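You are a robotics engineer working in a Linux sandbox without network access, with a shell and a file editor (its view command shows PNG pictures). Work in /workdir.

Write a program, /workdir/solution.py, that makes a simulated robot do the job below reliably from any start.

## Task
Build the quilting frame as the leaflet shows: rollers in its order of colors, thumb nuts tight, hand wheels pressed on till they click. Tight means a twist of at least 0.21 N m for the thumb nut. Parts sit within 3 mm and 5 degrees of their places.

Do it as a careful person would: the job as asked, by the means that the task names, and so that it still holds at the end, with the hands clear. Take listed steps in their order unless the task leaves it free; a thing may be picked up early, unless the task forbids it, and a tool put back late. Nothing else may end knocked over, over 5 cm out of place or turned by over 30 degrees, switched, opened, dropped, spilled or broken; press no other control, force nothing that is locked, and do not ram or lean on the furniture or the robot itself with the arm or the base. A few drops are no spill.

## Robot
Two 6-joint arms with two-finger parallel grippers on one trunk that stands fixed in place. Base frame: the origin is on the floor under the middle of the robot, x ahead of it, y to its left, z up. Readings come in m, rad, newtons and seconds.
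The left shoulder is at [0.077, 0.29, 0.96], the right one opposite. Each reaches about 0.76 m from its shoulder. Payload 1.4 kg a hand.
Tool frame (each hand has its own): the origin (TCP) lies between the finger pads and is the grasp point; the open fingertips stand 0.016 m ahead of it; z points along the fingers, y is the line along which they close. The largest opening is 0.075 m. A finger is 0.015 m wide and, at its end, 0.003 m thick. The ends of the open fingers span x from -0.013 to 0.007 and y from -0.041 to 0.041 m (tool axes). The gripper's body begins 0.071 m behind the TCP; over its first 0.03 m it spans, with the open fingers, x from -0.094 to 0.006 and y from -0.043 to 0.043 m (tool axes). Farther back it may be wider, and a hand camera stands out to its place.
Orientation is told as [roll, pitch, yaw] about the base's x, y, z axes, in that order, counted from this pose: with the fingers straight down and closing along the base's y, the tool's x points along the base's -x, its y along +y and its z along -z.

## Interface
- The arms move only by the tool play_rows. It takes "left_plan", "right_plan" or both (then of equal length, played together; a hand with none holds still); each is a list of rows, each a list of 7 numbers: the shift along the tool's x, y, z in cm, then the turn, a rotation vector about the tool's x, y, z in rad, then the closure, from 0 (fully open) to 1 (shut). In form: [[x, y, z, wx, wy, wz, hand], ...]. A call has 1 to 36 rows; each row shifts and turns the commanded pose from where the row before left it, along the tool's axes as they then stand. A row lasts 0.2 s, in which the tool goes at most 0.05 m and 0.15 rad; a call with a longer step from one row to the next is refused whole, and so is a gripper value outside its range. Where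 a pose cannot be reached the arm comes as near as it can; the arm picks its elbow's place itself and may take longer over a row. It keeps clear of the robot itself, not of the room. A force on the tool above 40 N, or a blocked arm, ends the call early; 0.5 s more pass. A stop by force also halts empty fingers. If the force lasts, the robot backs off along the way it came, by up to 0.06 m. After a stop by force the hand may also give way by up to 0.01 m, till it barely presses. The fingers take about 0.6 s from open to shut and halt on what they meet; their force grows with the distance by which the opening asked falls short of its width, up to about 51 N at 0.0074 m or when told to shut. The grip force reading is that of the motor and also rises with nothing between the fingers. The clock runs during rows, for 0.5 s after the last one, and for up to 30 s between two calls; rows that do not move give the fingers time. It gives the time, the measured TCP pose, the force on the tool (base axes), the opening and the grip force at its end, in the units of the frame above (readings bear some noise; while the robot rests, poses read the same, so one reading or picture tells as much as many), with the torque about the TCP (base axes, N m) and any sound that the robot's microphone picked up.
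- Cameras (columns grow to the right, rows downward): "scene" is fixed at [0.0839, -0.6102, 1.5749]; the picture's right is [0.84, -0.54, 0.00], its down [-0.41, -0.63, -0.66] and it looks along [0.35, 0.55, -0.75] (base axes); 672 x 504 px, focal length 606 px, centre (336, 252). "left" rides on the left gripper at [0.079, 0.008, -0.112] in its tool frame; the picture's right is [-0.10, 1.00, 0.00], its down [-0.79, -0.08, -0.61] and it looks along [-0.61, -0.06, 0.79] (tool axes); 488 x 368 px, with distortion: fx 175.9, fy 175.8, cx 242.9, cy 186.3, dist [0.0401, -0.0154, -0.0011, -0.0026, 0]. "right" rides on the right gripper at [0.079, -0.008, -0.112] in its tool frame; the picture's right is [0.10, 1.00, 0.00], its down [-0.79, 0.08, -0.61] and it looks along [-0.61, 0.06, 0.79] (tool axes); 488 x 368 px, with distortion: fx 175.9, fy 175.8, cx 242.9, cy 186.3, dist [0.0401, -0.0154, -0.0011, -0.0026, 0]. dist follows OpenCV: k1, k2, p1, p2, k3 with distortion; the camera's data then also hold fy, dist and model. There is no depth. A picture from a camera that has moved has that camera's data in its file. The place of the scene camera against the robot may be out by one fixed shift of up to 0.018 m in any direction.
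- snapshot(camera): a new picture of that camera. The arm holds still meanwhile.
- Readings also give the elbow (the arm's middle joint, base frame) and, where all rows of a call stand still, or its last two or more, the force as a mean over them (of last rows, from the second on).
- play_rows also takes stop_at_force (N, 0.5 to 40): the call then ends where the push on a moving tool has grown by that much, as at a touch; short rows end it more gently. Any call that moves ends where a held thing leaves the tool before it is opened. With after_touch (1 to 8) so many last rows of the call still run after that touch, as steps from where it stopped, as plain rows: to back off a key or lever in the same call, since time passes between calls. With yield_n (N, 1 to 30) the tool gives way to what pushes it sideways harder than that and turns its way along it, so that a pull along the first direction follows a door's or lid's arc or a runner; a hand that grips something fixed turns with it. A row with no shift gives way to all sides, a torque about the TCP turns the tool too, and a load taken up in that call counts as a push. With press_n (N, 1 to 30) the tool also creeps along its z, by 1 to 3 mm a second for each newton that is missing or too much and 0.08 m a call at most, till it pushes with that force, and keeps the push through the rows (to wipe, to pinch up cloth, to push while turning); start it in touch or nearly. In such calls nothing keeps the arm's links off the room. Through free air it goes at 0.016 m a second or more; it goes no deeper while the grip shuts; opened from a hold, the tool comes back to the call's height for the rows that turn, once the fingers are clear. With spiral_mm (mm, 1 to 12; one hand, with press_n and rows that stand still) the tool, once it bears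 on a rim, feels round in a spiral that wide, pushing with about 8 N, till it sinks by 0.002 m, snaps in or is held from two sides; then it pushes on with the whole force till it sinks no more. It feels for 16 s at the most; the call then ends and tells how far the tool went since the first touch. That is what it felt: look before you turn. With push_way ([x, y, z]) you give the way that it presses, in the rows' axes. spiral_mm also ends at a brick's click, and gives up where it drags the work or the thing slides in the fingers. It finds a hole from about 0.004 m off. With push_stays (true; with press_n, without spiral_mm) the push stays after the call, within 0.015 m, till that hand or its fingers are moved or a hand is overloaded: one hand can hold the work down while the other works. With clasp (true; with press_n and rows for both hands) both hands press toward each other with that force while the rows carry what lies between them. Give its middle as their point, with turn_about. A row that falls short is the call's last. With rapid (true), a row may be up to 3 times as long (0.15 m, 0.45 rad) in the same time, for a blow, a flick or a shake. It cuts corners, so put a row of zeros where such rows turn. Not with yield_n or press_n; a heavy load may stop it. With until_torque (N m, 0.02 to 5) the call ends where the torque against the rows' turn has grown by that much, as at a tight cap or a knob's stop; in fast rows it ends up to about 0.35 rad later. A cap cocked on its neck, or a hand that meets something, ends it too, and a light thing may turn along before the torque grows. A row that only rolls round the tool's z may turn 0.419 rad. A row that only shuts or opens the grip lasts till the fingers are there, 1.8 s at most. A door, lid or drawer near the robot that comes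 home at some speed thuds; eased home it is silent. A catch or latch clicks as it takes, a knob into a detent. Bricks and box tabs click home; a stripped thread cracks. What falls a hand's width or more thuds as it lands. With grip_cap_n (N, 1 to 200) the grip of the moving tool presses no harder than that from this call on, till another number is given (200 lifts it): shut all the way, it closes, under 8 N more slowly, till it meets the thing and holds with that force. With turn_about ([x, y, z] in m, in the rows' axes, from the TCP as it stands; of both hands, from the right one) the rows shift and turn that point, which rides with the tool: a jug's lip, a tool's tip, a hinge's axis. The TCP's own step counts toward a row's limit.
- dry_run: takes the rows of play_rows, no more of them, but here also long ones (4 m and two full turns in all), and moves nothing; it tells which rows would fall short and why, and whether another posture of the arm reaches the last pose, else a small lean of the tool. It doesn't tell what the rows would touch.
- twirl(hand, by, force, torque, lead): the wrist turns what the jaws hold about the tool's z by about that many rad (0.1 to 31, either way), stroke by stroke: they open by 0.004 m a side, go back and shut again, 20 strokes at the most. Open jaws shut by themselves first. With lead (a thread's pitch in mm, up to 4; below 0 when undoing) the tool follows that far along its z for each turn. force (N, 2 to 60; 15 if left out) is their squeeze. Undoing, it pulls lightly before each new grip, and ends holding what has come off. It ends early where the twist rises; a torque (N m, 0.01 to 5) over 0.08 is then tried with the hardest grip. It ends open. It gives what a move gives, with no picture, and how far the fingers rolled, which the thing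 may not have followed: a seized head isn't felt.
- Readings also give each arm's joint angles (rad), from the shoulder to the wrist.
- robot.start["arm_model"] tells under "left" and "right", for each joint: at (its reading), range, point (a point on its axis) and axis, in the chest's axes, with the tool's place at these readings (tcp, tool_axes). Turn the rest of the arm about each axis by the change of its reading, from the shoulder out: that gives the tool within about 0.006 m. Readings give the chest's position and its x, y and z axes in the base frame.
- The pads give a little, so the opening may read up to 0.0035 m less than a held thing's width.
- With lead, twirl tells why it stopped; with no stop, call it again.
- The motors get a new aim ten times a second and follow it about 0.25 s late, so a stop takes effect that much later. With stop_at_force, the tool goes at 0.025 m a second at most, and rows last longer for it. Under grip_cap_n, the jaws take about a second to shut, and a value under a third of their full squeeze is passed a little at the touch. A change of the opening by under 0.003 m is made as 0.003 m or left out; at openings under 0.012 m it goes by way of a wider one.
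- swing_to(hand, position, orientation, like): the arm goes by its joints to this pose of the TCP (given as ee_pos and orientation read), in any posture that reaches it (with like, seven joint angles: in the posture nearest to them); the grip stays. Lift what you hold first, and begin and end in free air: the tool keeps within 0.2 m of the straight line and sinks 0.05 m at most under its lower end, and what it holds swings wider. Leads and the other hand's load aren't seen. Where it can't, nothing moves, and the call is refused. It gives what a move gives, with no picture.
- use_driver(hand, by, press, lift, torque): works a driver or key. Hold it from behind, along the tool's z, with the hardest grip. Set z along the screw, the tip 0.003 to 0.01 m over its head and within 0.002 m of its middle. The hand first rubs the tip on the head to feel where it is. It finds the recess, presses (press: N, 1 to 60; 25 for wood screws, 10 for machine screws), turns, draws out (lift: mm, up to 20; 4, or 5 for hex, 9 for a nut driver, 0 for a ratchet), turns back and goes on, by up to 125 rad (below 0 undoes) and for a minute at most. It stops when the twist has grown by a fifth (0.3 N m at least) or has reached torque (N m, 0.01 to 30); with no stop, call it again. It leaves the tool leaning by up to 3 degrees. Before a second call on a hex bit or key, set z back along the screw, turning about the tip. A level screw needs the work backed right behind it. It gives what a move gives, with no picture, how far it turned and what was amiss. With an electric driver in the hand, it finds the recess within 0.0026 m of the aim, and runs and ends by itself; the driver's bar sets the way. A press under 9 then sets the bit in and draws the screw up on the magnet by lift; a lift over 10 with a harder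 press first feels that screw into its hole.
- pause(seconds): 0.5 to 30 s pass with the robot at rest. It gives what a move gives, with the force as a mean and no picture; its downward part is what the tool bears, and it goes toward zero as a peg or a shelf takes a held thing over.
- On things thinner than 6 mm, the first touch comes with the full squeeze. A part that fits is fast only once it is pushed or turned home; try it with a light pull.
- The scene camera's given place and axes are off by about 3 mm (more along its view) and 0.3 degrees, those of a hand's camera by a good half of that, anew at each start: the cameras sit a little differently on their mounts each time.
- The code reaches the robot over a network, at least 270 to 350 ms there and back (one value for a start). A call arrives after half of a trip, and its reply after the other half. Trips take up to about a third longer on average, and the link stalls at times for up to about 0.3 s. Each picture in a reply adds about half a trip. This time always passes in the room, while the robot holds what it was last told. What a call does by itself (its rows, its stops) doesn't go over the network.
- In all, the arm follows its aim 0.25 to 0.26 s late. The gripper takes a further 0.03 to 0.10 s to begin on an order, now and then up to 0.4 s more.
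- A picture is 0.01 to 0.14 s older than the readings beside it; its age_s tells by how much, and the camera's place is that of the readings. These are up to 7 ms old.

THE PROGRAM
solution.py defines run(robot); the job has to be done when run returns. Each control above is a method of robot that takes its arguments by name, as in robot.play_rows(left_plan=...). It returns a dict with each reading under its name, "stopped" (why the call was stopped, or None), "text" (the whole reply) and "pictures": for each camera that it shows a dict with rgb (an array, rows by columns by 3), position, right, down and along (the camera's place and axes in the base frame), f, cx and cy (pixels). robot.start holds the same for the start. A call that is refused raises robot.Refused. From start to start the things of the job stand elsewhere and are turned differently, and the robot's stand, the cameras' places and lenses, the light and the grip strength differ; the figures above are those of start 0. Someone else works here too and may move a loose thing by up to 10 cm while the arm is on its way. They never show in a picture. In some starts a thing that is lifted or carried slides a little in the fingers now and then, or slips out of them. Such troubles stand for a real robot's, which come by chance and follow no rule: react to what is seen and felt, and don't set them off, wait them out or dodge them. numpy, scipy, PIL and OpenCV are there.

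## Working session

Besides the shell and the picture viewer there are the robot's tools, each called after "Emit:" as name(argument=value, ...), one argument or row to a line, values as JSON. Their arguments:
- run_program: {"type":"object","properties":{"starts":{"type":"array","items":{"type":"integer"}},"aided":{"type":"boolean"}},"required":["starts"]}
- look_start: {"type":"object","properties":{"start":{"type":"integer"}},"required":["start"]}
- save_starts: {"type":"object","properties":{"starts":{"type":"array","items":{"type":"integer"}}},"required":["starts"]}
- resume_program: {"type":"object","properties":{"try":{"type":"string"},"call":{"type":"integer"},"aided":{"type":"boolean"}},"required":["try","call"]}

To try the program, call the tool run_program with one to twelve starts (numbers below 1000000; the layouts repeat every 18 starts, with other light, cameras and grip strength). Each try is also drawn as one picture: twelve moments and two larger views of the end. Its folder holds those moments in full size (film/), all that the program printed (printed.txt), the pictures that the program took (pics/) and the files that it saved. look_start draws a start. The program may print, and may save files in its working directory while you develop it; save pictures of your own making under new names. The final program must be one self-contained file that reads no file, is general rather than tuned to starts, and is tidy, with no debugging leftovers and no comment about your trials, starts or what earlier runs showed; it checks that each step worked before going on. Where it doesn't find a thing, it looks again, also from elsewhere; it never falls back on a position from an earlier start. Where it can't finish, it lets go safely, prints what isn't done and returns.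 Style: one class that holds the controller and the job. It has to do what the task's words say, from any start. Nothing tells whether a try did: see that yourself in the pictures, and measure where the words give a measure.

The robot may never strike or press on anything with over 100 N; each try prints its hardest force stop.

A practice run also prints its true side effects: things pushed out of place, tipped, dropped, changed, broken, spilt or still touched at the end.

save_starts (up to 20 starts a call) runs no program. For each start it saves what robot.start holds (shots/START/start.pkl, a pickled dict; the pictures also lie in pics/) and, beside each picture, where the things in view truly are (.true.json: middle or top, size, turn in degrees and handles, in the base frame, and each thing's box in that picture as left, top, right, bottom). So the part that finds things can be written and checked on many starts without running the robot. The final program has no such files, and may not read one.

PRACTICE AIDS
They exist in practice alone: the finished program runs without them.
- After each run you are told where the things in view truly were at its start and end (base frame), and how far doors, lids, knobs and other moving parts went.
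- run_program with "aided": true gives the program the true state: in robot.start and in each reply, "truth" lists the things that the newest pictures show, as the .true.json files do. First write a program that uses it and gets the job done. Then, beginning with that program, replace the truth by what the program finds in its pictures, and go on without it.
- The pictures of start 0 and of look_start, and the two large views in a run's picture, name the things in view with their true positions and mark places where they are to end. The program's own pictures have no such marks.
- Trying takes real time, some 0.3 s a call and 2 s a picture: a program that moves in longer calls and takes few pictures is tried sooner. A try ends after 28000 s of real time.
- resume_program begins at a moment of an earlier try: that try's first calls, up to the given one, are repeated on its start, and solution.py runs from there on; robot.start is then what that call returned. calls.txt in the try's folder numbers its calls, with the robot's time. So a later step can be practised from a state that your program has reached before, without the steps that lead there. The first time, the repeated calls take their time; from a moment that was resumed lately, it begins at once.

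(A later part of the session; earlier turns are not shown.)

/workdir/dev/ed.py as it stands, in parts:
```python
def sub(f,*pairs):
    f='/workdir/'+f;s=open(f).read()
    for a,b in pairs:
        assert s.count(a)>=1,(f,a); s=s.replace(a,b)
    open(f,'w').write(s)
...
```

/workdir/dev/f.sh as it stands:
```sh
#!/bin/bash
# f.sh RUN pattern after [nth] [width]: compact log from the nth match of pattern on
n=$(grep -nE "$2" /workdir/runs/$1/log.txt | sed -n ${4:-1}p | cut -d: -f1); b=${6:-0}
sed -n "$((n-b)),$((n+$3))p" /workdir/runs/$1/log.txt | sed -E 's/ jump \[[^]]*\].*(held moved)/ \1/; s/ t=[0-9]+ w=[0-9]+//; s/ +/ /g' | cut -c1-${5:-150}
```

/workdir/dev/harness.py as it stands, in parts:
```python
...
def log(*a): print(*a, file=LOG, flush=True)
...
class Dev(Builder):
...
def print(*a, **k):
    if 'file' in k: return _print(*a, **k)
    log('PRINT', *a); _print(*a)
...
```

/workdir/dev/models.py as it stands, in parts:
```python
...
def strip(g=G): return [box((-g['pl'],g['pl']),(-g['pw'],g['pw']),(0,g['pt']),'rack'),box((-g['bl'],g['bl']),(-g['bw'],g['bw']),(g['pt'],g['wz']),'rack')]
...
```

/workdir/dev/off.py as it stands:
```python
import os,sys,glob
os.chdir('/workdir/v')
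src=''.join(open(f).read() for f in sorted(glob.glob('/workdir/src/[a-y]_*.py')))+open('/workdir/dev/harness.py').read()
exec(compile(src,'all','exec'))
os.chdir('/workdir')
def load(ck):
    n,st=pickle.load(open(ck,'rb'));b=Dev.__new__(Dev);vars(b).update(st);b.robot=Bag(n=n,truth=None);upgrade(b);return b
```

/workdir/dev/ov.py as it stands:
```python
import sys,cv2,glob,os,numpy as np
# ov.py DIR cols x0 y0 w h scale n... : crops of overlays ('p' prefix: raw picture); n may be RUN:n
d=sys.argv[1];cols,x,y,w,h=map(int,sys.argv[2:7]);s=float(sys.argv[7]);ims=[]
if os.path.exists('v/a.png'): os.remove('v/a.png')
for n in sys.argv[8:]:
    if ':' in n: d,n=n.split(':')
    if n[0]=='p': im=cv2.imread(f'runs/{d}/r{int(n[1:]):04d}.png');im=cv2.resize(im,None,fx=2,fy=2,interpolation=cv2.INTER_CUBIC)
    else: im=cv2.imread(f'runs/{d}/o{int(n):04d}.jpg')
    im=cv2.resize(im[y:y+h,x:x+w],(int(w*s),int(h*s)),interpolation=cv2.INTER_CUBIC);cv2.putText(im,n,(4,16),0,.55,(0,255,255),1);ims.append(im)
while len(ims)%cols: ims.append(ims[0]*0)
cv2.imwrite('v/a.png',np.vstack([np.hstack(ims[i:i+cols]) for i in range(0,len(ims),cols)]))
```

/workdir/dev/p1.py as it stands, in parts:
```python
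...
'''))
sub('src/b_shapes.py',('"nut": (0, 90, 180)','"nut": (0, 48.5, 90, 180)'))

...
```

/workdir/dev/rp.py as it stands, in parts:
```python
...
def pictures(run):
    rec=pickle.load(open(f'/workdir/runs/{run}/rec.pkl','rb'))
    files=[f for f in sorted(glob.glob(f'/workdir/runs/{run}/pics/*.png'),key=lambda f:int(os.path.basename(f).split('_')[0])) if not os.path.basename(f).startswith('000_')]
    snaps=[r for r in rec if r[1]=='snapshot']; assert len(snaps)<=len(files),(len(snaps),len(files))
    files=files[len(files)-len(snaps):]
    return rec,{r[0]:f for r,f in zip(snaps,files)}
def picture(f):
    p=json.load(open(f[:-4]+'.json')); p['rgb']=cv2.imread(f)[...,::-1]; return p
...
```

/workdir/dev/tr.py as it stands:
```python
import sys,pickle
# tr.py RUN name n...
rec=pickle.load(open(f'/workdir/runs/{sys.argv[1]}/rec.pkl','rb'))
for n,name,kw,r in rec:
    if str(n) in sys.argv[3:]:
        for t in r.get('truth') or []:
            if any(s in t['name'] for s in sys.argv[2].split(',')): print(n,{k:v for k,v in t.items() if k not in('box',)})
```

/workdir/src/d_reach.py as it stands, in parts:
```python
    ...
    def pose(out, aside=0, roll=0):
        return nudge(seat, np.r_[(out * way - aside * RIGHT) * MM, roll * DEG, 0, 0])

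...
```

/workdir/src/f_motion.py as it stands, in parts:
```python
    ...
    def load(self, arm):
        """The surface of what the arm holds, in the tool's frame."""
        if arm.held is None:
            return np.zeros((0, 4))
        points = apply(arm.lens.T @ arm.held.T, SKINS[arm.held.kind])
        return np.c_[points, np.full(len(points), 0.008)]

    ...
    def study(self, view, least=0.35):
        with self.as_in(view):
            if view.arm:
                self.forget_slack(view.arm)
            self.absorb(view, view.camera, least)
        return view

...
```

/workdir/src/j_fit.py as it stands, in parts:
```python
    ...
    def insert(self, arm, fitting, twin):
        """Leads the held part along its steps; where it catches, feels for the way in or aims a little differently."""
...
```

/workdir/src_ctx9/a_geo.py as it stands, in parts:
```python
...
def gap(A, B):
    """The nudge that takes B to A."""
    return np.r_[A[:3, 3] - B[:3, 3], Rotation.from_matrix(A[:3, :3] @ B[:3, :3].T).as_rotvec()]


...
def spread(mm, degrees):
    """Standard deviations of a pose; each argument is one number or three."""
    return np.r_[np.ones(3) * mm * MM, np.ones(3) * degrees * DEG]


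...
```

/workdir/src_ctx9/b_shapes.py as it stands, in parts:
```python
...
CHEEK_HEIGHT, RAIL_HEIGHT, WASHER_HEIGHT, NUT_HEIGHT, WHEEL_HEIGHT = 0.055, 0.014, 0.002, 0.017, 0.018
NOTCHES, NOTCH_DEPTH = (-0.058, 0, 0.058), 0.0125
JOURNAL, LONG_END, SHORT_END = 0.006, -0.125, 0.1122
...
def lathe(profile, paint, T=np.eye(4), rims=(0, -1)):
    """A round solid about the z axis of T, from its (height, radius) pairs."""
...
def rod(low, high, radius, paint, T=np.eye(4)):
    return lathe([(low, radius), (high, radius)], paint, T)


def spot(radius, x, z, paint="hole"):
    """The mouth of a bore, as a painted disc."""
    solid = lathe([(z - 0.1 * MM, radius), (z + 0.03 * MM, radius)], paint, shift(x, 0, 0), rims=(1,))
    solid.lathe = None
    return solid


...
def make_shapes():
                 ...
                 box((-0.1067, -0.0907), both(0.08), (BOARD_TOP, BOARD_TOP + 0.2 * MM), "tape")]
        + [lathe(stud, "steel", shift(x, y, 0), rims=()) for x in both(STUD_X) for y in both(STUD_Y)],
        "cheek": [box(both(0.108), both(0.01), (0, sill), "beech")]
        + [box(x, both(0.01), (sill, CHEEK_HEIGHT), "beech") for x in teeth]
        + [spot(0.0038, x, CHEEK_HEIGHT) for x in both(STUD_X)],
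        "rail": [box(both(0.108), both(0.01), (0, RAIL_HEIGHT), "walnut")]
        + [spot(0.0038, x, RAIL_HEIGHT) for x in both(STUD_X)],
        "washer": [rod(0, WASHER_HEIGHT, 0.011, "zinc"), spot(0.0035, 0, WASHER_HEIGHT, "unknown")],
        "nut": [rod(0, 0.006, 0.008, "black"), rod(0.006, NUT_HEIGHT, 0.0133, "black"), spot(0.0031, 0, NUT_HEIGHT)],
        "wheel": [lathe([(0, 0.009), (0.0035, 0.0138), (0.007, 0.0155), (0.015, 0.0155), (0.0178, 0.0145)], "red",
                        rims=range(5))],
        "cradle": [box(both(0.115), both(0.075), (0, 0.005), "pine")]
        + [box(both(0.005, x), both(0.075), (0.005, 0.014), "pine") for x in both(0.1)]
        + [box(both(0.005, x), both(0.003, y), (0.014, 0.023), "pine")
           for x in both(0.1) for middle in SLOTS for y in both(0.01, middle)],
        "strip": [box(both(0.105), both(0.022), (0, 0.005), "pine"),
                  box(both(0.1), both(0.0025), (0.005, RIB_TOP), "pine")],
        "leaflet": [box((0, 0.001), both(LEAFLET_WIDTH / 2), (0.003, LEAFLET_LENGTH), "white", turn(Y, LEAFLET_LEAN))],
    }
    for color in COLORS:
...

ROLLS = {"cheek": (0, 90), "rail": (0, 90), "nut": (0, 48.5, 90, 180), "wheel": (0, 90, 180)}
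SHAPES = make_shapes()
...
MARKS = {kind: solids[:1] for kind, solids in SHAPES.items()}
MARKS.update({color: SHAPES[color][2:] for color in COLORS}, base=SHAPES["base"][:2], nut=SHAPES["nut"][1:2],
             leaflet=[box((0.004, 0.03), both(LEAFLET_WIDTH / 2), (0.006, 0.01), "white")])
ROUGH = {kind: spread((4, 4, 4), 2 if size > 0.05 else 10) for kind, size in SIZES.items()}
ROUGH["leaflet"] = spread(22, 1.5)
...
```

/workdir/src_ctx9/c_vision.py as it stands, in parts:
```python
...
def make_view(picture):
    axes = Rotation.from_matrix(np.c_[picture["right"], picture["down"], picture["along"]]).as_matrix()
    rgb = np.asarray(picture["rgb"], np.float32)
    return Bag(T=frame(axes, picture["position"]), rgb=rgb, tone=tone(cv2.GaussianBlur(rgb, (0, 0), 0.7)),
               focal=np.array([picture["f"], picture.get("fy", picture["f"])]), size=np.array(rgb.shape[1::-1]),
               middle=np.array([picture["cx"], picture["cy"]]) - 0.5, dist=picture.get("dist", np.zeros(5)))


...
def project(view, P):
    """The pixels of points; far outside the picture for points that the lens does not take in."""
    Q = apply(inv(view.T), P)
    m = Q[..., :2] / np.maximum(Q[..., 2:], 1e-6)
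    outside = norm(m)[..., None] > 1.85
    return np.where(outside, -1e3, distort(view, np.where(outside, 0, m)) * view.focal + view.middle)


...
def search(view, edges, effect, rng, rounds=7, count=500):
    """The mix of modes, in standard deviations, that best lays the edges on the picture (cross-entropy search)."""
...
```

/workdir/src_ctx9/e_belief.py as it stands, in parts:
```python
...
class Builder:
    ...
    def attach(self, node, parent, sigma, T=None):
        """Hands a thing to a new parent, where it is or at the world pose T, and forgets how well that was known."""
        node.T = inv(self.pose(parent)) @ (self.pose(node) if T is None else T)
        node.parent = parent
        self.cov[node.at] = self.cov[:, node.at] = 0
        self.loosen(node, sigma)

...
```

```bash
cd /workdir && dev/f.sh 029_start83 "SEATED blue" 14 1 170 8 | grep -v steer; python3 - <<'E'
import pickle,numpy as np
np.set_printoptions(precision=3,suppress=True,linewidth=200)
rec=pickle.load(open('runs/029_start83/rec.pkl','rb'))
for n,name,kw,r in rec:
    if 196<=n<=213:
        w=[t['centre'][:3] for t in r.get('truth') or [] if 'washer' in t['name']]
        print(n,name,{k:len(v) for k,v in kw.items() if 'plan' in k},kw.get('camera',''), r.get('left_ee_pos'),r.get('right_ee_pos'),r.get('left_ft_force'),r.get('heard'),w[:2])
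E
python3 dev/ov.py 029_start83 2 0 0 1344 1008 0.55 180 242
```

```text
[194] look 194 right held moved [-0.022 0.021 -0.018 -0.178 -0.014 -0.028]
[194] truth blue belief-true [ 2.5 -2.7 -1. ] yaw 42.6 [0.413, -0.439, 0.806] -48.0 90 [0.793, 0.819]
[195] jaws [('r', 0.035, 0.0347, 0.0)]
[197] look 197 right jump [ 0.374 0.395 -0.769 0.022 -0.049 0.013] ba7/97 or8/164 bl9/139 ch7/66 ch5/116 cr4/4 wh7/129
[197] SEATED blue out -1.2 match 0.94 shown 139
[197] truth blue belief-true [ 1.4 -2.8 0.2] yaw 42.4 [0.414, -0.44, 0.806] -48.0 90 [0.791, 0.821]
[197] CHECKPOINT k5
[197] DRAG washer [ 0.727 -0.089 0.755]
[197] CHECKPOINT drag197
[197] truth washer belief-true [ 1.4 -0.5 0. ] yaw -44.7 [0.726, -0.088, 0.756] -42.0 0 [0.755, 0.757]
[199] look 199 right jump [-0.497 1.064 -0.646 0.027 0.003 0.013] st5/127 wh7/52 wa1/15 wa5/24 wa6/26
[207] look 207 right jump [0. 0. 0. 0. 0. 0.] cr5/102 st0/104 wh8/45 wa0/4 wa3/26
PRINT Mishap: the washer is no longer in its place.
[209] jaws [('r', 0.01, 0.01, 0.0)]
[209] CHECKPOINT lost209
[215] look 211 right jump [-0.413 -0.918 -0.831 0.046 0.014 -0.001] cr9/179 st0/120 wh9/50 wh9/26 wh9/28 wa0/18 wa0/14
196 play_rows {'right_plan': 7}  [0.2166, 0.1444, 0.9796] [0.4164, -0.4365, 0.8665] [0.8, 0.8, -0.2] None [[0.606, 0.021, 0.756], [0.646, -0.016, 0.756]]
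197 snapshot {} right None None None None [[0.606, 0.021, 0.756], [0.646, -0.016, 0.756]]
198 play_rows {'right_plan': 31}  [0.2166, 0.1444, 0.9796] [0.7177, -0.0958, 0.8026] [-0.9, -0.5, 0.8] None [[0.606, 0.021, 0.756], [0.646, -0.016, 0.756]]
199 snapshot {} right None None None None [[0.606, 0.021, 0.756], [0.646, -0.016, 0.756]]
200 play_rows {'right_plan': 12}  [0.2166, 0.1444, 0.9796] [0.719, -0.0961, 0.7806] [-0.2, -0.2, 0.7] None [[0.606, 0.021, 0.756], [0.646, -0.016, 0.756]]
201 play_rows {'right_plan': 7}  [0.2166, 0.1444, 0.9796] [0.72, -0.0954, 0.7731] [-0.1, 0.8, 1.0] None [[0.606, 0.021, 0.756], [0.646, -0.016, 0.756]]
202 play_rows {'right_plan': 5}  [0.2166, 0.1444, 0.9796] [0.7193, -0.095, 0.7656] [0.0, 0.1, 0.4] None [[0.606, 0.021, 0.756], [0.646, -0.016, 0.756]]
203 play_rows {'right_plan': 6}  [0.2166, 0.1444, 0.9796] [0.7193, -0.0955, 0.7629] [0.0, 0.3, 0.5] None [[0.606, 0.021, 0.756], [0.646, -0.016, 0.756]]
204 play_rows {'right_plan': 14}  [0.2166, 0.1444, 0.9796] [0.6507, -0.0951, 0.7629] [0.8, 0.6, -0.2] None [[0.552, 0.03, 0.756], [0.589, -0.01, 0.756]]
205 play_rows {'right_plan': 2}  [0.2166, 0.1444, 0.9796] [0.6508, -0.0947, 0.7636] [0.0, -1.2, -1.9] None [[0.552, 0.03, 0.756], [0.588, -0.01, 0.756]]
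206 play_rows {'right_plan': 6}  [0.2167, 0.1444, 0.9796] [0.6518, -0.0946, 0.7967] [-0.4, 0.1, -0.1] None [[0.552, 0.03, 0.756], [0.588, -0.01, 0.756]]
207 snapshot {} right None None None None [[0.552, 0.03, 0.756], [0.588, -0.01, 0.756]]
208 play_rows {'right_plan': 2}  [0.2167, 0.1445, 0.9796] [0.6517, -0.0943, 0.7965] [-0.4, 0.1, 0.1] None [[0.552, 0.03, 0.756], [0.588, -0.01, 0.756]]
209 play_rows {'right_plan': 3}  [0.2167, 0.1445, 0.9796] [0.6514, -0.0937, 0.7965] [-0.1, -0.4, -0.8] None [[0.552, 0.03, 0.756], [0.588, -0.01, 0.756]]
210 play_rows {'right_plan': 23}  [0.2167, 0.1445, 0.9796] [0.5681, -0.0686, 0.8871] [0.6, -1.1, 0.4] None [[0.552, 0.03, 0.756], [0.588, -0.01, 0.756]]
211 snapshot {} right None None None None [[0.552, 0.03, 0.756], [0.588, -0.01, 0.756]]
212 play_rows {'right_plan': 15}  [0.2167, 0.1445, 0.9796] [0.5927, -0.1596, 0.8873] [-0.5, 0.6, -0.6] None [[0.552, 0.03, 0.756], [0.588, -0.01, 0.756]]
213 snapshot {} right None None None None [[0.552, 0.03, 0.756], [0.588, -0.01, 0.756]]
```

View /workdir/v/a.png

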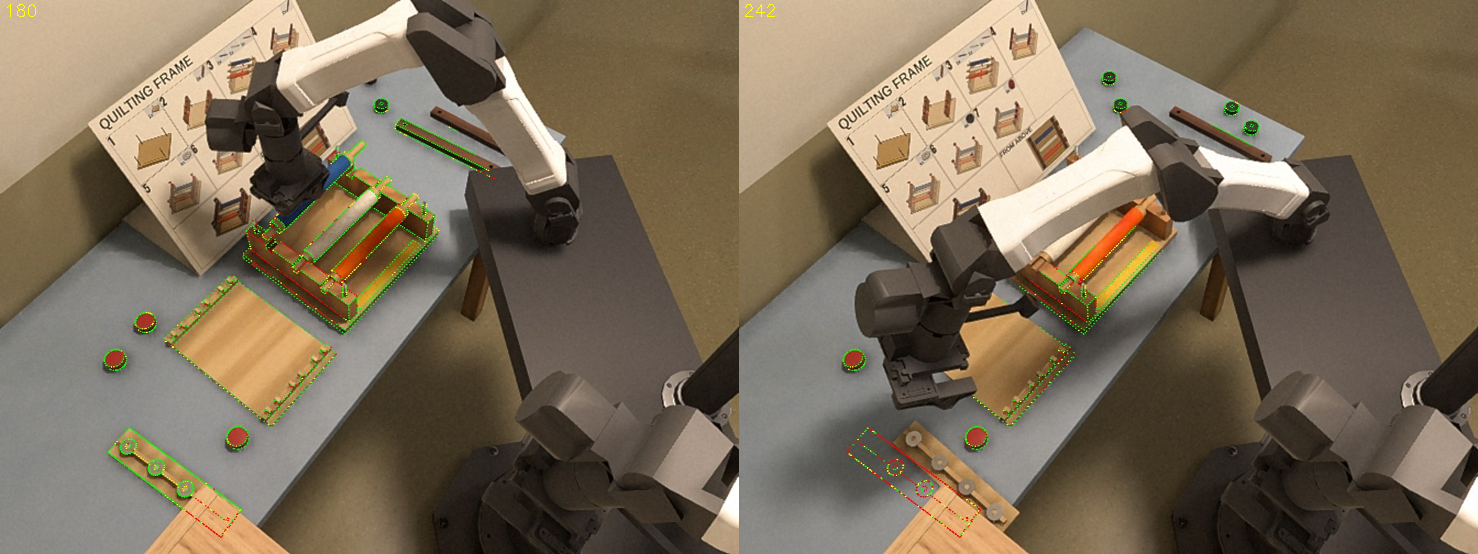

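```bash
cd /workdir && for s in 74 75 76 79 80 81 73; do echo == $s; n=$(grep -n "PUT wheel" runs/029_start$s/log.txt | head -1 | cut -d: -f1); tail -n +$n runs/029_start$s/log.txt | grep -E "PRINT|!!|SEATED|FEEL|press" | sed -E 's/ t=[0-9]+ w=[0-9]+//; s/ +/ /g' | awk '/press/{last=$0; next} {if (last!="" && $0 !~ /snap/) {print substr(last,1,130); last=""}; if ($0 !~ /snap/) print substr($0,1,110)}'; done; python3 - <<'E'
import pickle,numpy as np
for s in (73,74,75,76,79,80,81):
    rec=pickle.load(open(f'runs/029_start{s}/rec.pkl','rb'))
    tr=[r['truth'] for n,name,kw,r in rec if r.get('truth')][-1]
    print(s,[(t['name'][:9],t['centre'],t['yaw']) for t in tr if 'wheel' in t['name'] or 'base' in t['name'] or 'roller' in t['name']])
E
```

```text
== 74
[1033] press 32 out -8.6 [-9.3, -22.4, 4.3] [5.5, 22.1, -2.7] [-1.6 8.7 -0.1 -0.1 -0.6 1.1] [-3.8 -7.2 -1.2 0. -0. -1.5]
[1039] SEATED wheel out 0.1 match 0.59 shown 41
[1096] press 40 out -0.1 [-5.0, -38.4, 1.6] [0.5, 33.4, -1.1] [-0.2 0.1 0.7 -0. -0.6 0.4] [-3.7 -5.5 -1.9 0.1 0.1 -1. ]
 !! 1097 play_rows stopped in row 3 (right hand): the force on the tool passed its limit at 41 N (the readings
[1097] press 43 out 5.4 [-4.9, -12.3, 1.2] [-0.6, 10.4, -0.2] [ 1.8 -5.4 0.8 -0. -0.6 -0.6] [-1.7 -0.7 -2.2 0.2 0.1 -0.4]
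PRINT Mishap: the wheel does not click.
[1150] press 40 out -8.0 [-4.2, -25.5, 0.1] [-9.2, 21.9, 4.6] [-2.2 8. -0.1 0.1 0.1 0.9] [-2.2 -9.4 10.6 -2.3 0.2 -1.1]
[1156] SEATED wheel out 0.2 match 0.58 shown 44
[1211] press 27 out -3.9 [-0.7, -18.7, -1.5] [-5.0, 20.2, 0.1] [-2.2 3.9 -0.8 0.2 0.2 0.8] [-3.3 -3.2 -1.2 -0.2 0.4 -0.6]
[1217] SEATED wheel out -0.1 match 0.43 shown 40
PRINT The quilting frame is built.
== 75
[1033] press 32 out -8.5 [-4.4, -20.0, 1.4] [5.0, 21.3, -1.2] [-1.7 8.5 -0.2 -0.1 -0.2 0.6] [-2.8 -8. -0.3 -0.3 0. -0.8]
[1044] SEATED wheel out 0.1 match 0.40 shown 34
PRINT The wheel catches on its way in.
 !! 1094 play_rows stopped in row 3 (right hand): it sank and bears again, or is held from two sides; the comm
[1095] FEEL [ 0.884 -113.338 66.855] [[0.0005, 0.0126, -0.002]]
[1100] press 32 out -6.2 [-5.8, -24.3, 3.5] [0.9, 20.7, 0.5] [-1.8 6.2 -1.3 -0.1 0.2 0.6] [-3.7 -6.5 -1.4 -0.1 0.3 -0.9]
[1109] SEATED wheel out 0.5 match 0.56 shown 16
PRINT The wheel catches on its way in.
 !! 1160 play_rows stopped in row 3 (right hand): it sank and bears again, or is held from two sides; the comm
[1161] FEEL [ -56.145 -112.759 67.47 ] [[0.0015, 0.0129, 0.0023]]
[1164] press 21 out -3.0 [-2.5, -14.6, -0.4] [0.4, 16.7, -3.2] [-1.5 3.1 0.6 -0.1 -0.2 0.3] [-1.3 -1.8 -0. 0.1 0.2 -0.1]
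[1173] SEATED wheel out -0.0 match 0.79 shown 16
PRINT The quilting frame is built.
== 76
PRINT The wheel catches on its way in.
[1213] FEEL [ 62.922 -107.028 65.359] [[0.0024, 0.0016, -0.0019]]
[1219] press 36 out -10.6 [-4.3, -25.3, 2.7] [0.2, 30.3, 0.7] [ 2.1 10.4 -2. 0.1 0.7 -0.2] [-0.6 -6.2 0.7 0.1 -0. -0.6]
[1229] SEATED wheel out 0.1 match 0.55 shown 34
PRINT The wheel catches on its way in.
 !! 1279 play_rows stopped in row 3 (right hand): it sank and bears again, or is held from two sides; the comm
[1280] FEEL [ 3.631 -111.013 66.337] [[0.0032, 0.0126, -0.0016]]
[1285] press 32 out -5.9 [0.4, -21.6, -4.1] [4.9, 24.5, -1.1] [ 0.1 5.9 -0.5 0.1 0.1 -0.5] [-3.8 -4.9 0.1 0. -0.1 -1.3]
[1291] SEATED wheel out 0.1 match 0.24 shown 41
[1344] press 21 out -2.4 [-2.3, -15.9, -2.0] [-5.0, 17.6, 0.1] [-1. 2.5 -0.7 -0.1 0. 0.3] [-3.3 -2.2 0. -0.3 0.4 -0.7]
[1353] SEATED wheel out -0.2 match 0.37 shown 37
PRINT The quilting frame is built.
== 79
PRINT Mishap: the wheel has moved.
[1013] press 40 out -10.7 [3.6, -26.1, -2.5] [-4.5, 30.4, 0.8] [-2.4 10.6 -1.6 0.1 0.2 1. ] [-3.7 -9.2 0. 0. -0. -1.2]
[1022] SEATED wheel out -0.3 match 0.47 shown 32
[1077] press 36 out -6.5 [1.5, -23.7, -0.2] [4.1, 24.3, -4.3] [-0.6 6.5 0.1 0.1 0.2 0.2] [-4.3 -7.1 0.3 -0. 0.2 -0.5]
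[1083] SEATED wheel out -0.0 match 0.22 shown 38
[1140] press 36 out -6.0 [-1.0, -22.1, 0.3] [-3.1, 25.8, -0.3] [-1.8 5.9 -0.1 -0.3 -0.2 0.3] [-2.4 -4.6 1.4 -0.1 -0. -0.9]
[1146] SEATED wheel out -0.7 match 0.23 shown 39
PRINT The quilting frame is built.
== 80
[1028] press 27 out -5.7 [-6.6, -19.1, 0.9] [0.1, 20.8, -0.2] [-2.3 5.8 0.1 0.1 0. 0.8] [-2.5 -5.3 1.6 -0.2 -0.4 -1. ]
[1034] SEATED wheel out -0.0 match 0.73 shown 44
[1090] press 32 out -5.1 [-3.7, -22.4, 0.4] [-6.2, 16.3, 4.8] [-2. 5.2 0.5 -0.3 -0.7 1.1] [-0.4 -7.7 9.3 -2.2 -0.4 -1. ]
[1096] SEATED wheel out 0.0 match 0.42 shown 41
PRINT The wheel catches on its way in.
 !! 1146 play_rows stopped in row 3 (right hand): it sank and bears again, or is held from two sides; the comm
[1147] FEEL [ -57.933 -112.917 67.892] [[0.0, 0.0127, 0.001]]
[1151] press 27 out -3.0 [-3.3, -19.7, 0.5] [-0.1, 25.6, 2.0] [-1.7 3.1 1.2 0.3 0.2 0.5] [-1.9 -1.1 -0.5 -0.1 0.4 -0.3]
[1157] SEATED wheel out -0.0 match 0.60 shown 38
PRINT The quilting frame is built.
== 81
[993] press 36 out -8.9 [0.1, -22.6, -2.8] [-4.1, 26.9, 1.6] [-2.4 8.9 -0.8 -0.1 0.3 0.5] [-3.2 -7.5 -0.4 -0. -0. -1.1]
[999] SEATED wheel out 0.0 match 0.25 shown 41
[1055] press 36 out -7.0 [-6.0, -25.3, 3.2] [-1.7, 27.8, 1.1] [-0.7 7. -0.8 -0.1 -0.1 0.4] [-3.5 -5.3 0.1 -0.2 0. -1. ]
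[1061] SEATED wheel out -0.1 match 0.28 shown 41
PRINT The wheel catches on its way in.
 !! 1110 play_rows stopped in row 3 (right hand): it sank and bears again, or is held from two sides; the comm
[1111] FEEL [ -57.349 -112.789 66.621] [[0.0017, 0.0129, 0.0013]]
[1115] press 27 out -3.6 [1.6, -20.0, -0.5] [-2.1, 23.5, 0.0] [-0.7 3.7 1.5 0.2 -0.3 0.4] [-2.2 -2. -0.8 0.1 0.2 -0.7]
[1121] SEATED wheel out -0.0 match 0.65 shown 38
PRINT The quilting frame is built.
== 73
[1027] press 27 out -6.3 [-0.9, -18.7, -1.2] [3.6, 18.9, -1.9] [-1.9 6.4 -0.6 -0. -0.2 0.5] [-2.7 -5. 0. -0.1 -0.1 -0.8]
[1033] SEATED wheel out 0.5 match 0.57 shown 40
[1089] press 32 out -6.1 [-4.6, -23.5, -0.2] [1.6, 21.4, 0.1] [-1.9 6.1 0.3 -0.1 -0.1 0.8] [-3.3 -6.3 0.1 -0.1 -0.4 -0.9]
[1095] SEATED wheel out -0.4 match 0.32 shown 43
[1151] press 27 out -3.7 [-3.3, -17.5, 0.3] [0.2, 17.6, 1.0] [-2.1 3.8 0.3 0.1 0.3 0.5] [-3.3 -3.7 -0.4 -0.1 0.1 -0.7]
[1157] SEATED wheel out 0.0 match 0.63 shown 37
PRINT The quilting frame is built.
73 [('frame bas', [0.542, -0.012, 0.792], -93.0), ('orange ro', [0.483, -0.015, 0.806], -3.0), ('white rol', [0.54, -0.018, 0.806], 177.0), ('blue roll', [0.598, -0.022, 0.806], -3.0), ('hand whee', [0.592, -0.135, 0.806], -3.0), ('hand whee', [0.534, -0.131, 0.806], -3.0), ('hand whee', [0.476, -0.128, 0.806], 176.0)]
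74 [('frame bas', [0.559, 0.004, 0.792], -92.0), ('orange ro', [0.5, 0.0, 0.806], -2.0), ('white rol', [0.558, -0.002, 0.806], -2.0), ('blue roll', [0.616, -0.004, 0.806], -2.0), ('hand whee', [0.555, -0.115, 0.806], 178.0), ('hand whee', [0.612, -0.117, 0.806], 175.0), ('hand whee', [0.497, -0.114, 0.806], -1.0)]
75 [('frame bas', [0.551, 0.004, 0.792], -92.0), ('orange ro', [0.494, -0.001, 0.806], -1.0), ('white rol', [0.552, -0.003, 0.806], 179.0), ('blue roll', [0.609, -0.005, 0.806], -1.0), ('hand whee', [0.607, -0.118, 0.806], -1.0), ('hand whee', [0.549, -0.117, 0.806], -1.0), ('hand whee', [0.491, -0.115, 0.806], 179.0)]
76 [('frame bas', [0.539, -0.007, 0.792], -96.0), ('orange ro', [0.481, -0.007, 0.806], -6.0), ('white rol', [0.538, -0.013, 0.806], -6.0), ('blue roll', [0.596, -0.019, 0.806], -6.0), ('hand whee', [0.585, -0.133, 0.806], -6.0), ('hand whee', [0.527, -0.126, 0.806], -6.0), ('hand whee', [0.47, -0.12, 0.806], 174.0)]
79 [('frame bas', [0.559, -0.023, 0.792], -88.0), ('orange ro', [0.501, -0.032, 0.806], 3.0), ('white rol', [0.559, -0.029, 0.806], 3.0), ('blue roll', [0.616, -0.027, 0.806], 3.0), ('hand whee', [0.507, -0.146, 0.806], -177.0), ('hand whee', [0.564, -0.143, 0.806], 3.0), ('hand whee', [0.622, -0.141, 0.806], 3.0)]
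80 [('frame bas', [0.546, -0.006, 0.792], -93.0), ('orange ro', [0.487, -0.01, 0.806], -3.0), ('white rol', [0.544, -0.013, 0.806], 177.0), ('blue roll', [0.602, -0.017, 0.806], -3.0), ('hand whee', [0.596, -0.13, 0.806], -3.0), ('hand whee', [0.538, -0.127, 0.806], -3.0), ('hand whee', [0.48, -0.123, 0.806], 177.0)]
81 [('frame bas', [0.546, -0.013, 0.792], -92.0), ('orange ro', [0.487, -0.018, 0.806], -1.0), ('white rol', [0.545, -0.019, 0.806], 179.0), ('blue roll', [0.603, -0.021, 0.806], -1.0), ('hand whee', [0.542, -0.133, 0.806], 178.0), ('hand whee', [0.6, -0.134, 0.806], 179.0), ('hand whee', [0.485, -0.132, 0.806], 179.0)]
```

```bash
cd /workdir && dev/f.sh 029_start74 "^\[1096.*press" 3 1 150 22 | grep -v HELD; python3 dev/tr.py 029_start74 wheel,white,base 1083 1090 1096 | cut -c1-130
```

```text
[1078] look 1078 right held moved [ 0.028 -0.125 0.061 -0.49 -0.041 -0.034]
[1078] look 1078 right held moved [ 0.087 0.039 -0.862 2.246 0.2 0.176]
[1078] look 1078 right held moved [ 0.075 0.035 -0.524 2.243 0.19 0.157]
[1078] look 1078 right held moved [ 0.001 0.106 0.001 -0.624 -0.039 -0.02 ]
[1079] steer r err [ 1.8 -0.6 0.1 0.1 -0.4 -0.1] F [-4.4, -0.2, 2.9] z 65.5
[1080] steer r err [ 1.4 -0.1 -1.3 0.1 0.2 0.1] F [2.0, -0.1, -4.4] z 64.2
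[1081] look 1081 right held moved [-0.001 -0.039 0.238 -0.538 -0.053 -0.047]
[1082] steer r err [ 0.6 -0.3 -1.4 -0. 0.2 -0.1] F [3.2, -0.4, -6.0] z 64.1
[1083] steer r err [ 1. 0.3 1.6 -0.2 -1.5 0.3] F [-1.1, -0.1, 1.4] z 67.1
[1084] steer r err [ 0.9 -0.3 0.9 -0.2 -0.4 -0.1] F [4.5, -1.5, -4.8] z 66.4
[1085] steer r err [ 1.4 -2.2 -0.2 0. -0.3 0. ] F [-4.4, -4.3, 4.0] z 65.3
[1086] steer r err [ 1.6 -4.2 0.8 0.1 -0.4 -0.2] F [1.1, -7.1, -3.0] z 66.3
[1087] look 1087 right held moved [-0.03 0.098 0.13 -0.343 -0.039 -0.041]
[1088] steer r err [ 1.4 -6.2 0.4 0.1 -0.1 -0.7] F [-3.6, -12.7, 2.6] z 65.9
[1089] look 1089 right held moved [0. 0. 0. 0. 0. 0.]
[1090] press 8 out 6.9 [-5.9, -16.6, 2.6] [-4.6, 10.1, -0.6] [ 2.7 -6.9 0.8 0.1 0. -0.5] [-1.2 1.6 -2. 0.1 0.2 -0.1]
[1091] press 15 out 5.2 [1.2, -22.2, -1.0] [1.3, 15.6, -3.1] [ 1.7 -5.2 0.8 0.1 0.1 -0.3] [-2.1 -0.4 -1.8 0.2 0.1 -0.4]
[1092] press 21 out 3.6 [-6.1, -26.7, 3.5] [4.0, 19.0, -3.9] [ 1.4 -3.7 0.4 0.1 -0.2 -0.1] [-2.6 -1.4 -1.6 0.2 0.2 -0.4]
[1093] press 27 out 2.7 [-6.7, -29.9, 2.3] [0.1, 25.7, -3.1] [ 1.4 -2.7 0.8 -0. -0.4 0.1] [-2.7 -2.6 -1.5 0.2 0.1 -0.6]
[1094] press 32 out 1.5 [-5.3, -34.2, 1.2] [-0.6, 27.7, -3.3] [ 1. -1.6 0.7 -0. -0.6 0.2] [-3. -3.8 -1.5 0.2 0.1 -0.7]
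[1095] press 36 out 0.3 [1.4, -37.1, 0.1] [-3.7, 31.8, 2.3] [ 0.2 -0.3 0.7 -0. -0.6 0.3] [-2.9 -4.4 -2.2 0.1 0.1 -0.9]
[1096] press 40 out -0.1 [-5.0, -38.4, 1.6] [0.5, 33.4, -1.1] [-0.2 0.1 0.7 -0. -0.6 0.4] [-3.7 -5.5 -1.9 0.1 0.1 -1. ]
 !! 1097 play_rows stopped in row 3 (right hand): the force on the tool passed its limit at 41 N (the readings are from after the stop); the commanded
[1097] press 43 out 5.4 [-4.9, -12.3, 1.2] [-0.6, 10.4, -0.2] [ 1.8 -5.4 0.8 -0. -0.6 -0.6] [-1.7 -0.7 -2.2 0.2 0.1 -0.4]
[1100] look 1100 right held moved [-0.039 0.142 0.08 -0.212 -0.036 -0.042]
1083 {'name': 'frame base', 'centre': [0.558, -0.006, 0.792], 'size': [0.25, 0.225, 0.105], 'yaw': -91.0, 'tilt': 0, 'foot_top_z':
1083 {'name': 'white roller', 'centre': [0.558, -0.013, 0.806], 'size': [0.025, 0.025, 0.238], 'yaw': -2.0, 'tilt': 90, 'foot_top_
1083 {'name': 'hand wheel', 'centre': [0.556, -0.141, 0.809], 'size': [0.032, 0.032, 0.018], 'yaw': 177.0, 'tilt': 91, 'foot_top_z
1083 {'name': 'hand wheel', 'centre': [0.612, -0.127, 0.806], 'size': [0.032, 0.032, 0.018], 'yaw': 175.0, 'tilt': 90, 'foot_top_z
1083 {'name': 'hand wheel', 'centre': [0.737, 0.354, 0.749], 'size': [0.032, 0.032, 0.018], 'yaw': -27.0, 'tilt': 0, 'foot_top_z':
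1090 {'name': 'frame base', 'centre': [0.559, -0.003, 0.792], 'size': [0.25, 0.225, 0.105], 'yaw': -91.0, 'tilt': 0, 'foot_top_z':
1090 {'name': 'white roller', 'centre': [0.559, -0.009, 0.806], 'size': [0.025, 0.025, 0.238], 'yaw': -1.0, 'tilt': 90, 'foot_top_
1090 {'name': 'hand wheel', 'centre': [0.559, -0.137, 0.808], 'size': [0.032, 0.032, 0.018], 'yaw': 177.0, 'tilt': 91, 'foot_top_z
1090 {'name': 'hand wheel', 'centre': [0.613, -0.124, 0.806], 'size': [0.032, 0.032, 0.018], 'yaw': 175.0, 'tilt': 90, 'foot_top_z
1090 {'name': 'hand wheel', 'centre': [0.737, 0.354, 0.749], 'size': [0.032, 0.032, 0.018], 'yaw': -27.0, 'tilt': 0, 'foot_top_z':
1096 {'name': 'frame base', 'centre': [0.559, -0.003, 0.792], 'size': [0.25, 0.225, 0.105], 'yaw': -91.0, 'tilt': 0, 'foot_top_z':
1096 {'name': 'white roller', 'centre': [0.559, -0.008, 0.806], 'size': [0.025, 0.025, 0.238], 'yaw': -2.0, 'tilt': 90, 'foot_top_
1096 {'name': 'hand wheel', 'centre': [0.56, -0.136, 0.808], 'size': [0.032, 0.032, 0.018], 'yaw': 178.0, 'tilt': 90, 'foot_top_z'
1096 {'name': 'hand wheel', 'centre': [0.614, -0.124, 0.806], 'size': [0.032, 0.032, 0.018], 'yaw': 175.0, 'tilt': 90, 'foot_top_z
1096 {'name': 'hand wheel', 'centre': [0.737, 0.354, 0.749], 'size': [0.032, 0.032, 0.018], 'yaw': -27.0, 'tilt': 0, 'foot_top_z':
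```

```bash
cd /workdir && cat > dev/q21.py <<'E'
import re,sys,glob,numpy as np
np.set_printoptions(precision=2,suppress=True,linewidth=200)
# lateral steer errors in the free steps of each insertion
out={}
for f in sorted(glob.glob(f'runs/{sys.argv[1]}_start*/log.txt')):
    L=open(f).read().split('\n'); kind=None; put=False
    for i,l in enumerate(L):
        if ' PUT ' in l: kind=l.split(' PUT ')[1].split()[0]
        if 'HELD' in l:
            e=[]
            for m in L[i+1:i+9]:
                if 'steer' in m: e.append([float(v) for v in re.search(r'err \[([^]]*)\]',m).group(1).split()][:3])
                elif 'look' not in m: break
            if len(e)>=4: out.setdefault(kind if kind not in('orange','white','blue') else 'roller',[]).append(e[:4])
for k,v in out.items():
    v=np.array(v); ax=[0,2] if k=='wheel' else [0,1]; v=v[:,:,ax]
    print(k,len(v),'rms by step',np.sqrt((v**2).mean(0)).T.ravel(),'corr',[round(np.corrcoef(v[:,j,a],v[:,j+1,a])[0,1],2) for a in (0,1) for j in (0,1,2)],'mean',v.mean(0).T.ravel())
E
python3 dev/q21.py 029; cat dev/q18.py | head -40
```

```text
cheek 24 rms by step [1.72 1.36 0.99 0.93 1.25 0.85 1.24 0.98] corr [np.float64(0.52), np.float64(0.8), np.float64(0.01), np.float64(0.7), np.float64(0.7), np.float64(0.62)] mean [-1.34 -0.93 -0.69 -0.61 -0.47 -0.2  -0.73 -0.39]
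roller 37 rms by step [1.25 0.78 0.92 0.62 0.96 0.78 0.96 0.76] corr [np.float64(0.13), np.float64(-0.14), np.float64(-0.21), np.float64(0.48), np.float64(0.38), np.float64(0.36)] mean [-0.86 -0.29 -0.27 -0.21  0.19  0.05  0.25  0.3 ]
rail 62 rms by step [0.99 0.9  0.74 0.88 1.22 0.93 1.05 0.75] corr [np.float64(0.47), np.float64(0.54), np.float64(0.5), np.float64(0.43), np.float64(0.36), np.float64(0.51)] mean [-0.31 -0.18  0.05  0.24 -0.58 -0.32 -0.7  -0.13]
washer 40 rms by step [1.01 0.92 1.12 0.74 0.83 0.65 0.69 0.55] corr [np.float64(0.23), np.float64(0.53), np.float64(0.41), np.float64(0.48), np.float64(0.31), np.float64(0.51)] mean [-0.4   0.14  0.7   0.26 -0.12 -0.19  0.18  0.04]
nut 41 rms by step [0.97 0.93 0.84 0.64 0.92 0.78 0.85 0.63] corr [np.float64(0.6), np.float64(0.63), np.float64(0.57), np.float64(0.35), np.float64(0.59), np.float64(0.58)] mean [-0.26 -0.11  0.08  0.14 -0.14 -0.01 -0.4  -0.29]
wheel 40 rms by step [1.35 1.4  1.54 1.29 3.54 3.56 3.13 2.87] corr [np.float64(0.67), np.float64(0.68), np.float64(0.67), np.float64(0.94), np.float64(0.92), np.float64(0.92)] mean [0.68 0.1  0.36 0.26 0.97 0.7  0.58 0.68]
import pickle,re,sys,numpy as np,glob
np.set_printoptions(precision=1,suppress=True,legacy='1.25',linewidth=200)
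kind,name,tip=sys.argv[1],{'washer':'washer','nut':'thumb nut'}[sys.argv[1]],.845
rows=[]
for run in sorted(glob.glob('runs/'+sys.argv[2]+'*')):
    L=open(f'{run}/log.txt').read().split('\n'); rec={r[0]:r[3] for r in pickle.load(open(f'{run}/rec.pkl','rb'))}
    for i,l in enumerate(L):
        if 'PUT '+kind in l:
            j=next((j for j in range(i+1,len(L)) if 'SEATED' in L[j] or 'PUT' in L[j] or 'Mishap' in L[j]),None)
            if j is None or 'SEATED' not in L[j]: continue
            seg=L[i:j]; N=lambda s:int(re.match(r'\[(\d+)',s).group(1)); take=[s for s in seg if 'TAKE' in s][-1]
            k=max(k for k,s in enumerate(seg) if 'HELD' in s and not any('catches' in x for x in seg[:k]))
            st=[s for s in seg[k:] if 'steer' in s]; E=[np.array(s.split('[')[2].split(']')[0].split(),float) for s in st]
            def pos(n):
                c=[t for t in rec[n].get('truth') or [] if t['name']==name and t['centre'][2]>.82]
                return c
            held=lambda n:max(pos(n),key=lambda t:t['centre'][2]) if pos(n) else None
            tr=[held(N(s)) for s in st[:8]]
            if any(t is None for t in tr[:6]): print(run[-2:],'no truth'); continue
            fin=min(pos(N(L[j])),key=lambda t:np.linalg.norm(np.subtract(t['centre'],tr[3]['centre'])[:2]),default=None)
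            if fin is None: print(run[-2:],'no final'); continue
            d=[1e3*np.subtract(t['centre'],fin['centre'])[:2] for t in tr]
            air=[k for k in range(len(tr)) if tr[k]['foot_top_z'][0]>.8452][:5]
            bias=np.mean([E[k][:2]-d[k] for k in air],0); caught=any('catches' in s for s in seg)
            stud=l.split('[')[-1].split()[:2]; print(run[-2:],stud,take.split(']')[2].split()[0],take.split()[-1],'bel-true',bias,'last air',d[air[-1]],'z',tr[air[-1]]['foot_top_z'][0],'errs',*[E[k][:3] for k in range(2,min(6,len(E)))],'C' if caught else '')
            if abs(bias).max()<5: rows.append(bias)
print(np.mean(rows,0),np.std(rows,0))
```

```bash
cd /workdir && cp -r src src_ctx10 && cat dev/ed.py && cat dev/q9.py | head -30
python3 - <<'E'
import sys; sys.path.insert(0,'dev')
from ed import *
sub('src/b_shapes.py',
('''        "nut": [rod(0, 0.006, 0.008, "black"), rod(0.006, NUT_HEIGHT, 0.0133, "black"), spot(0.0031, 0, NUT_HEIGHT)],
        "wheel": [lathe([(0, 0.009), (0.0035, 0.0138), (0.007, 0.0155), (0.015, 0.0155), (0.0178, 0.0145)], "red",
                        rims=range(5))],
''','''        "nut": [rod(0, HUB, 0.008, "black"), rod(HUB, NUT_HEIGHT, 0.0133, "black"),
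                spot(0.0031, 0, NUT_HEIGHT), spot(0.0031, 0, 0)],
        "wheel": [rod(0, HUB, 0.011, "red"), lathe([(HUB, 0.0155), (0.015, 0.0155), (WHEEL_HEIGHT, 0.0144)], "red"),
                  spot(0.0063, 0, 0, "unknown")],
'''),
('NOTCHES, NOTCH_DEPTH =','HUB = 0.006\nNOTCHES, NOTCH_DEPTH ='),
('"wheel": (0, 90, 180)}','"wheel": (0, 53, 90, 180)}'),
('''base=SHAPES["base"][:2], nut=SHAPES["nut"][1:2],
''','''base=SHAPES["base"][:2],
             nut=SHAPES["nut"][1:2], wheel=SHAPES["wheel"][1:2],
'''))
E
cat > dev/q22.py <<'E'
exec(open('/workdir/dev/rp.py').read())
# confirm views of a run: match with the present models, and the painted share
Dev.save_views=False
kinds=sys.argv[1].split(',')
for run in sys.argv[2:]:
    rec,pics=pictures(run); row=[]
    for k in range(1,19):
        f=f'runs/{run}/ck_k{k}.pkl'
        if not os.path.exists(f): continue
        b=load(f); ft=[g for st in b.stages for g in st][k-1]; t=ft.thing
        if not any(ft.kind==x or x=='all' for x in kinds): continue
        n=max(m for m in pics if m<=b.robot.n); cam=[r for r in rec if r[0]==n][0][2]['camera']; arm=b.arms.get(cam)
        v=make_view(picture(pics[n])); v.arm,v.camera=arm,arm.lens if arm else b.scene; v.state=[(a.angles,a.play,a.opening) for a in b.arms.values()]; v.n=n; v.shares=None
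        b.attach(t,b.base,spread(1.5,1.5)); T0_=t.T; b.study(v)
        p=b.painted(v,t) if hasattr(b,'painted') else -1
        row.append('%s m%.2f/%d p%.2f %s'%(ft.kind[:2],t.match,t.shown,p,(gap(t.T,T0_)[:3]*1e3).round(1) if len(kinds)==1 and kinds[0]=='wheel' else ''))
    print(run[-2:],' | '.join(row))
E
python3 dev/q22.py wheel 029_start7{3,4,5,6,9} 029_start8{0,1}
```

```text
def sub(f,*pairs):
    f='/workdir/'+f;s=open(f).read()
    for a,b in pairs:
        assert s.count(a)>=1,(f,a); s=s.replace(a,b)
    open(f,'w').write(s)
def cut(f,a,b,new):
    f='/workdir/'+f;s=open(f).read();i=s.index(a);j=s.index(b,i) if b else len(s)
    open(f,'w').write(s[:i]+new+s[j:])
exec(open('/workdir/dev/off.py').read())
import time
# offline: lay a part down fallen and walk the stopover chain
def chain(b,thing,f):
    base=b.pose(b.base); goal,rise=base@f.goal,base[:3,:3]@f.rise; out=[]
    for k in range(6):
        t0=time.time()
        p=b.plan_carry(thing.kind,b.pose(thing),goal,rise,b.obstacles([thing]),b.arms.values())
        if p.merit<0.3:
            s=b.plan_stopover(thing,goal,rise)
            if s.merit>max(p.merit,.1):
                q=s.plan; t1=(b.pose(thing)@q.start@q.grasp.pose); t2=s.drop@q.goal@q.grasp.pose
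                out.append('%s w%.0f m%.2f/%.2f tilt%.0f>%.0f @(%.2f %.2f) roll%.0f>%.0f %.0fs'%(q.arm.name[0],q.grasp.width*1e3,s.merit,q.merit,np.arccos(-t1[2,2])/DEG,np.arccos(-t2[2,2])/DEG,*s.rest[:2,3],np.arccos(s.drop[2,2])/DEG,np.arccos(min(1,s.rest[2,2]))/DEG,time.time()-t0))
                thing.T=s.rest@q.goal; continue
        out.append('FINAL %.2f'%p.merit); break
    return out
if __name__=='__main__':
    rng=np.random.default_rng(int(sys.argv[5]) if len(sys.argv)>5 else 0)
    for n in range(int(sys.argv[4])):
        b=load(sys.argv[1]); kind=sys.argv[2]; roll=float(sys.argv[3])
        thing=b.loose(kind)[0]; f=[f for st in b.stages for f in st if f.kind==kind and not f.done][0]
        lifted=[(shift(0,0,.03)@T,s) for T,s in b.obstacles([thing])]
        p0=thing.T[:2,3].copy()
        while True:
            T=shift(*(p0+rng.normal(0,.05,2)),TABLE)@turn(Z,rng.uniform(-.6,.6)+np.pi*rng.integers(2) if SIZES[kind]>.05 else rng.uniform(0,6.28))@resting(SHAPES[kind],roll)
            if clearance(apply(T,SKINS[kind])+.03*UP,lifted).min()>.008 and T[0,3]>.39 and T[1,3]>-.45: break
        thing.T=T; print(kind,T[:2,3],round(heading(T)/DEG),*chain(b,thing,f),sep=' | ',flush=True)
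73 wh m0.63/33 p-1.00 [ 0.  -0.3  0. ] | wh m0.67/33 p-1.00 [ 0.  -0.2  0.1] | wh m0.61/34 p-1.00 [-0.5  0.  -0.2]
74 wh m0.59/33 p-1.00 [-0.6  0.5  0.1] | wh m0.57/33 p-1.00 [-0.   0.1  0.2] | wh m0.59/33 p-1.00 [ 0.2 -0.2  0.1]
75 wh m0.40/29 p-1.00 [ 0.6 -0.   0.2] | wh m0.66/18 p-1.00 [ 0.7 -0.2  0.4] | wh m0.76/17 p-1.00 [0.3 0.3 0.1]
76 wh m0.56/31 p-1.00 [ 1.2 -0.   0.5] | wh m0.64/34 p-1.00 [ 0.7 -0.5  0.2] | wh m0.54/35 p-1.00 [ 1.7 -0.2 -0. ]
79 wh m0.51/29 p-1.00 [0.3 0.2 0.2] | wh m0.18/34 p-1.00 [-0.1  0.2 -0. ] | wh m0.63/33 p-1.00 [ 0.6 -0.5  0.1]
80 wh m0.49/34 p-1.00 [ 0.2 -0.3  0.4] | wh m0.28/35 p-1.00 [0. 0. 0.] | wh m0.61/35 p-1.00 [ 0.2  0.2 -0.2]
81 wh m0.17/33 p-1.00 [0. 0. 0.] | wh m0.51/32 p-1.00 [ 0.5 -0.3 -0.7] | wh m0.65/34 p-1.00 [ 0.7  0.2 -0.2]
```

```bash
cd /workdir && cat > dev/q23.py <<'E'
exec(open('/workdir/dev/rp.py').read())
# overlays of confirm views: RUN:k ...
ims=[]
for a in sys.argv[1:]:
    run,k=a.split(':');k=int(k); rec,pics=pictures(run)
    b=load(f'runs/{run}/ck_k{k}.pkl'); ft=[g for st in b.stages for g in st][k-1]; t=ft.thing
    n=max(m for m in pics if m<=b.robot.n); cam=[r for r in rec if r[0]==n][0][2]['camera']; arm=b.arms.get(cam)
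    v=make_view(picture(pics[n])); v.arm,v.camera=arm,arm.lens if arm else b.scene; v.state=[(x.angles,x.play,x.opening) for x in b.arms.values()]; v.n=9999; v.shares=None
    b.attach(t,b.base,spread(1.5,1.5)); os.chdir('v'); b.study(v); os.chdir('..')
    im=cv2.imread('v/o9999.jpg'); c=(project(v,b.pose(t)[:3,3])*2).astype(int); c=np.array(im.shape[1::-1])-c
    im=np.pad(im,((100,100),(100,100),(0,0)))[c[1]+20:c[1]+180,c[0]+20:c[0]+180]; im=cv2.resize(im,None,fx=2.4,fy=2.4,interpolation=cv2.INTER_CUBIC); cv2.putText(im,'%s %.2f'%(a[-5:],t.match),(4,16),0,.55,(0,255,255),1); ims.append(im)
cv2.imwrite('v/a.png',np.hstack(ims))
E
python3 dev/q23.py 029_start79:17 029_start80:17 029_start81:16 029_start81:17
```

```text
(no output)
```

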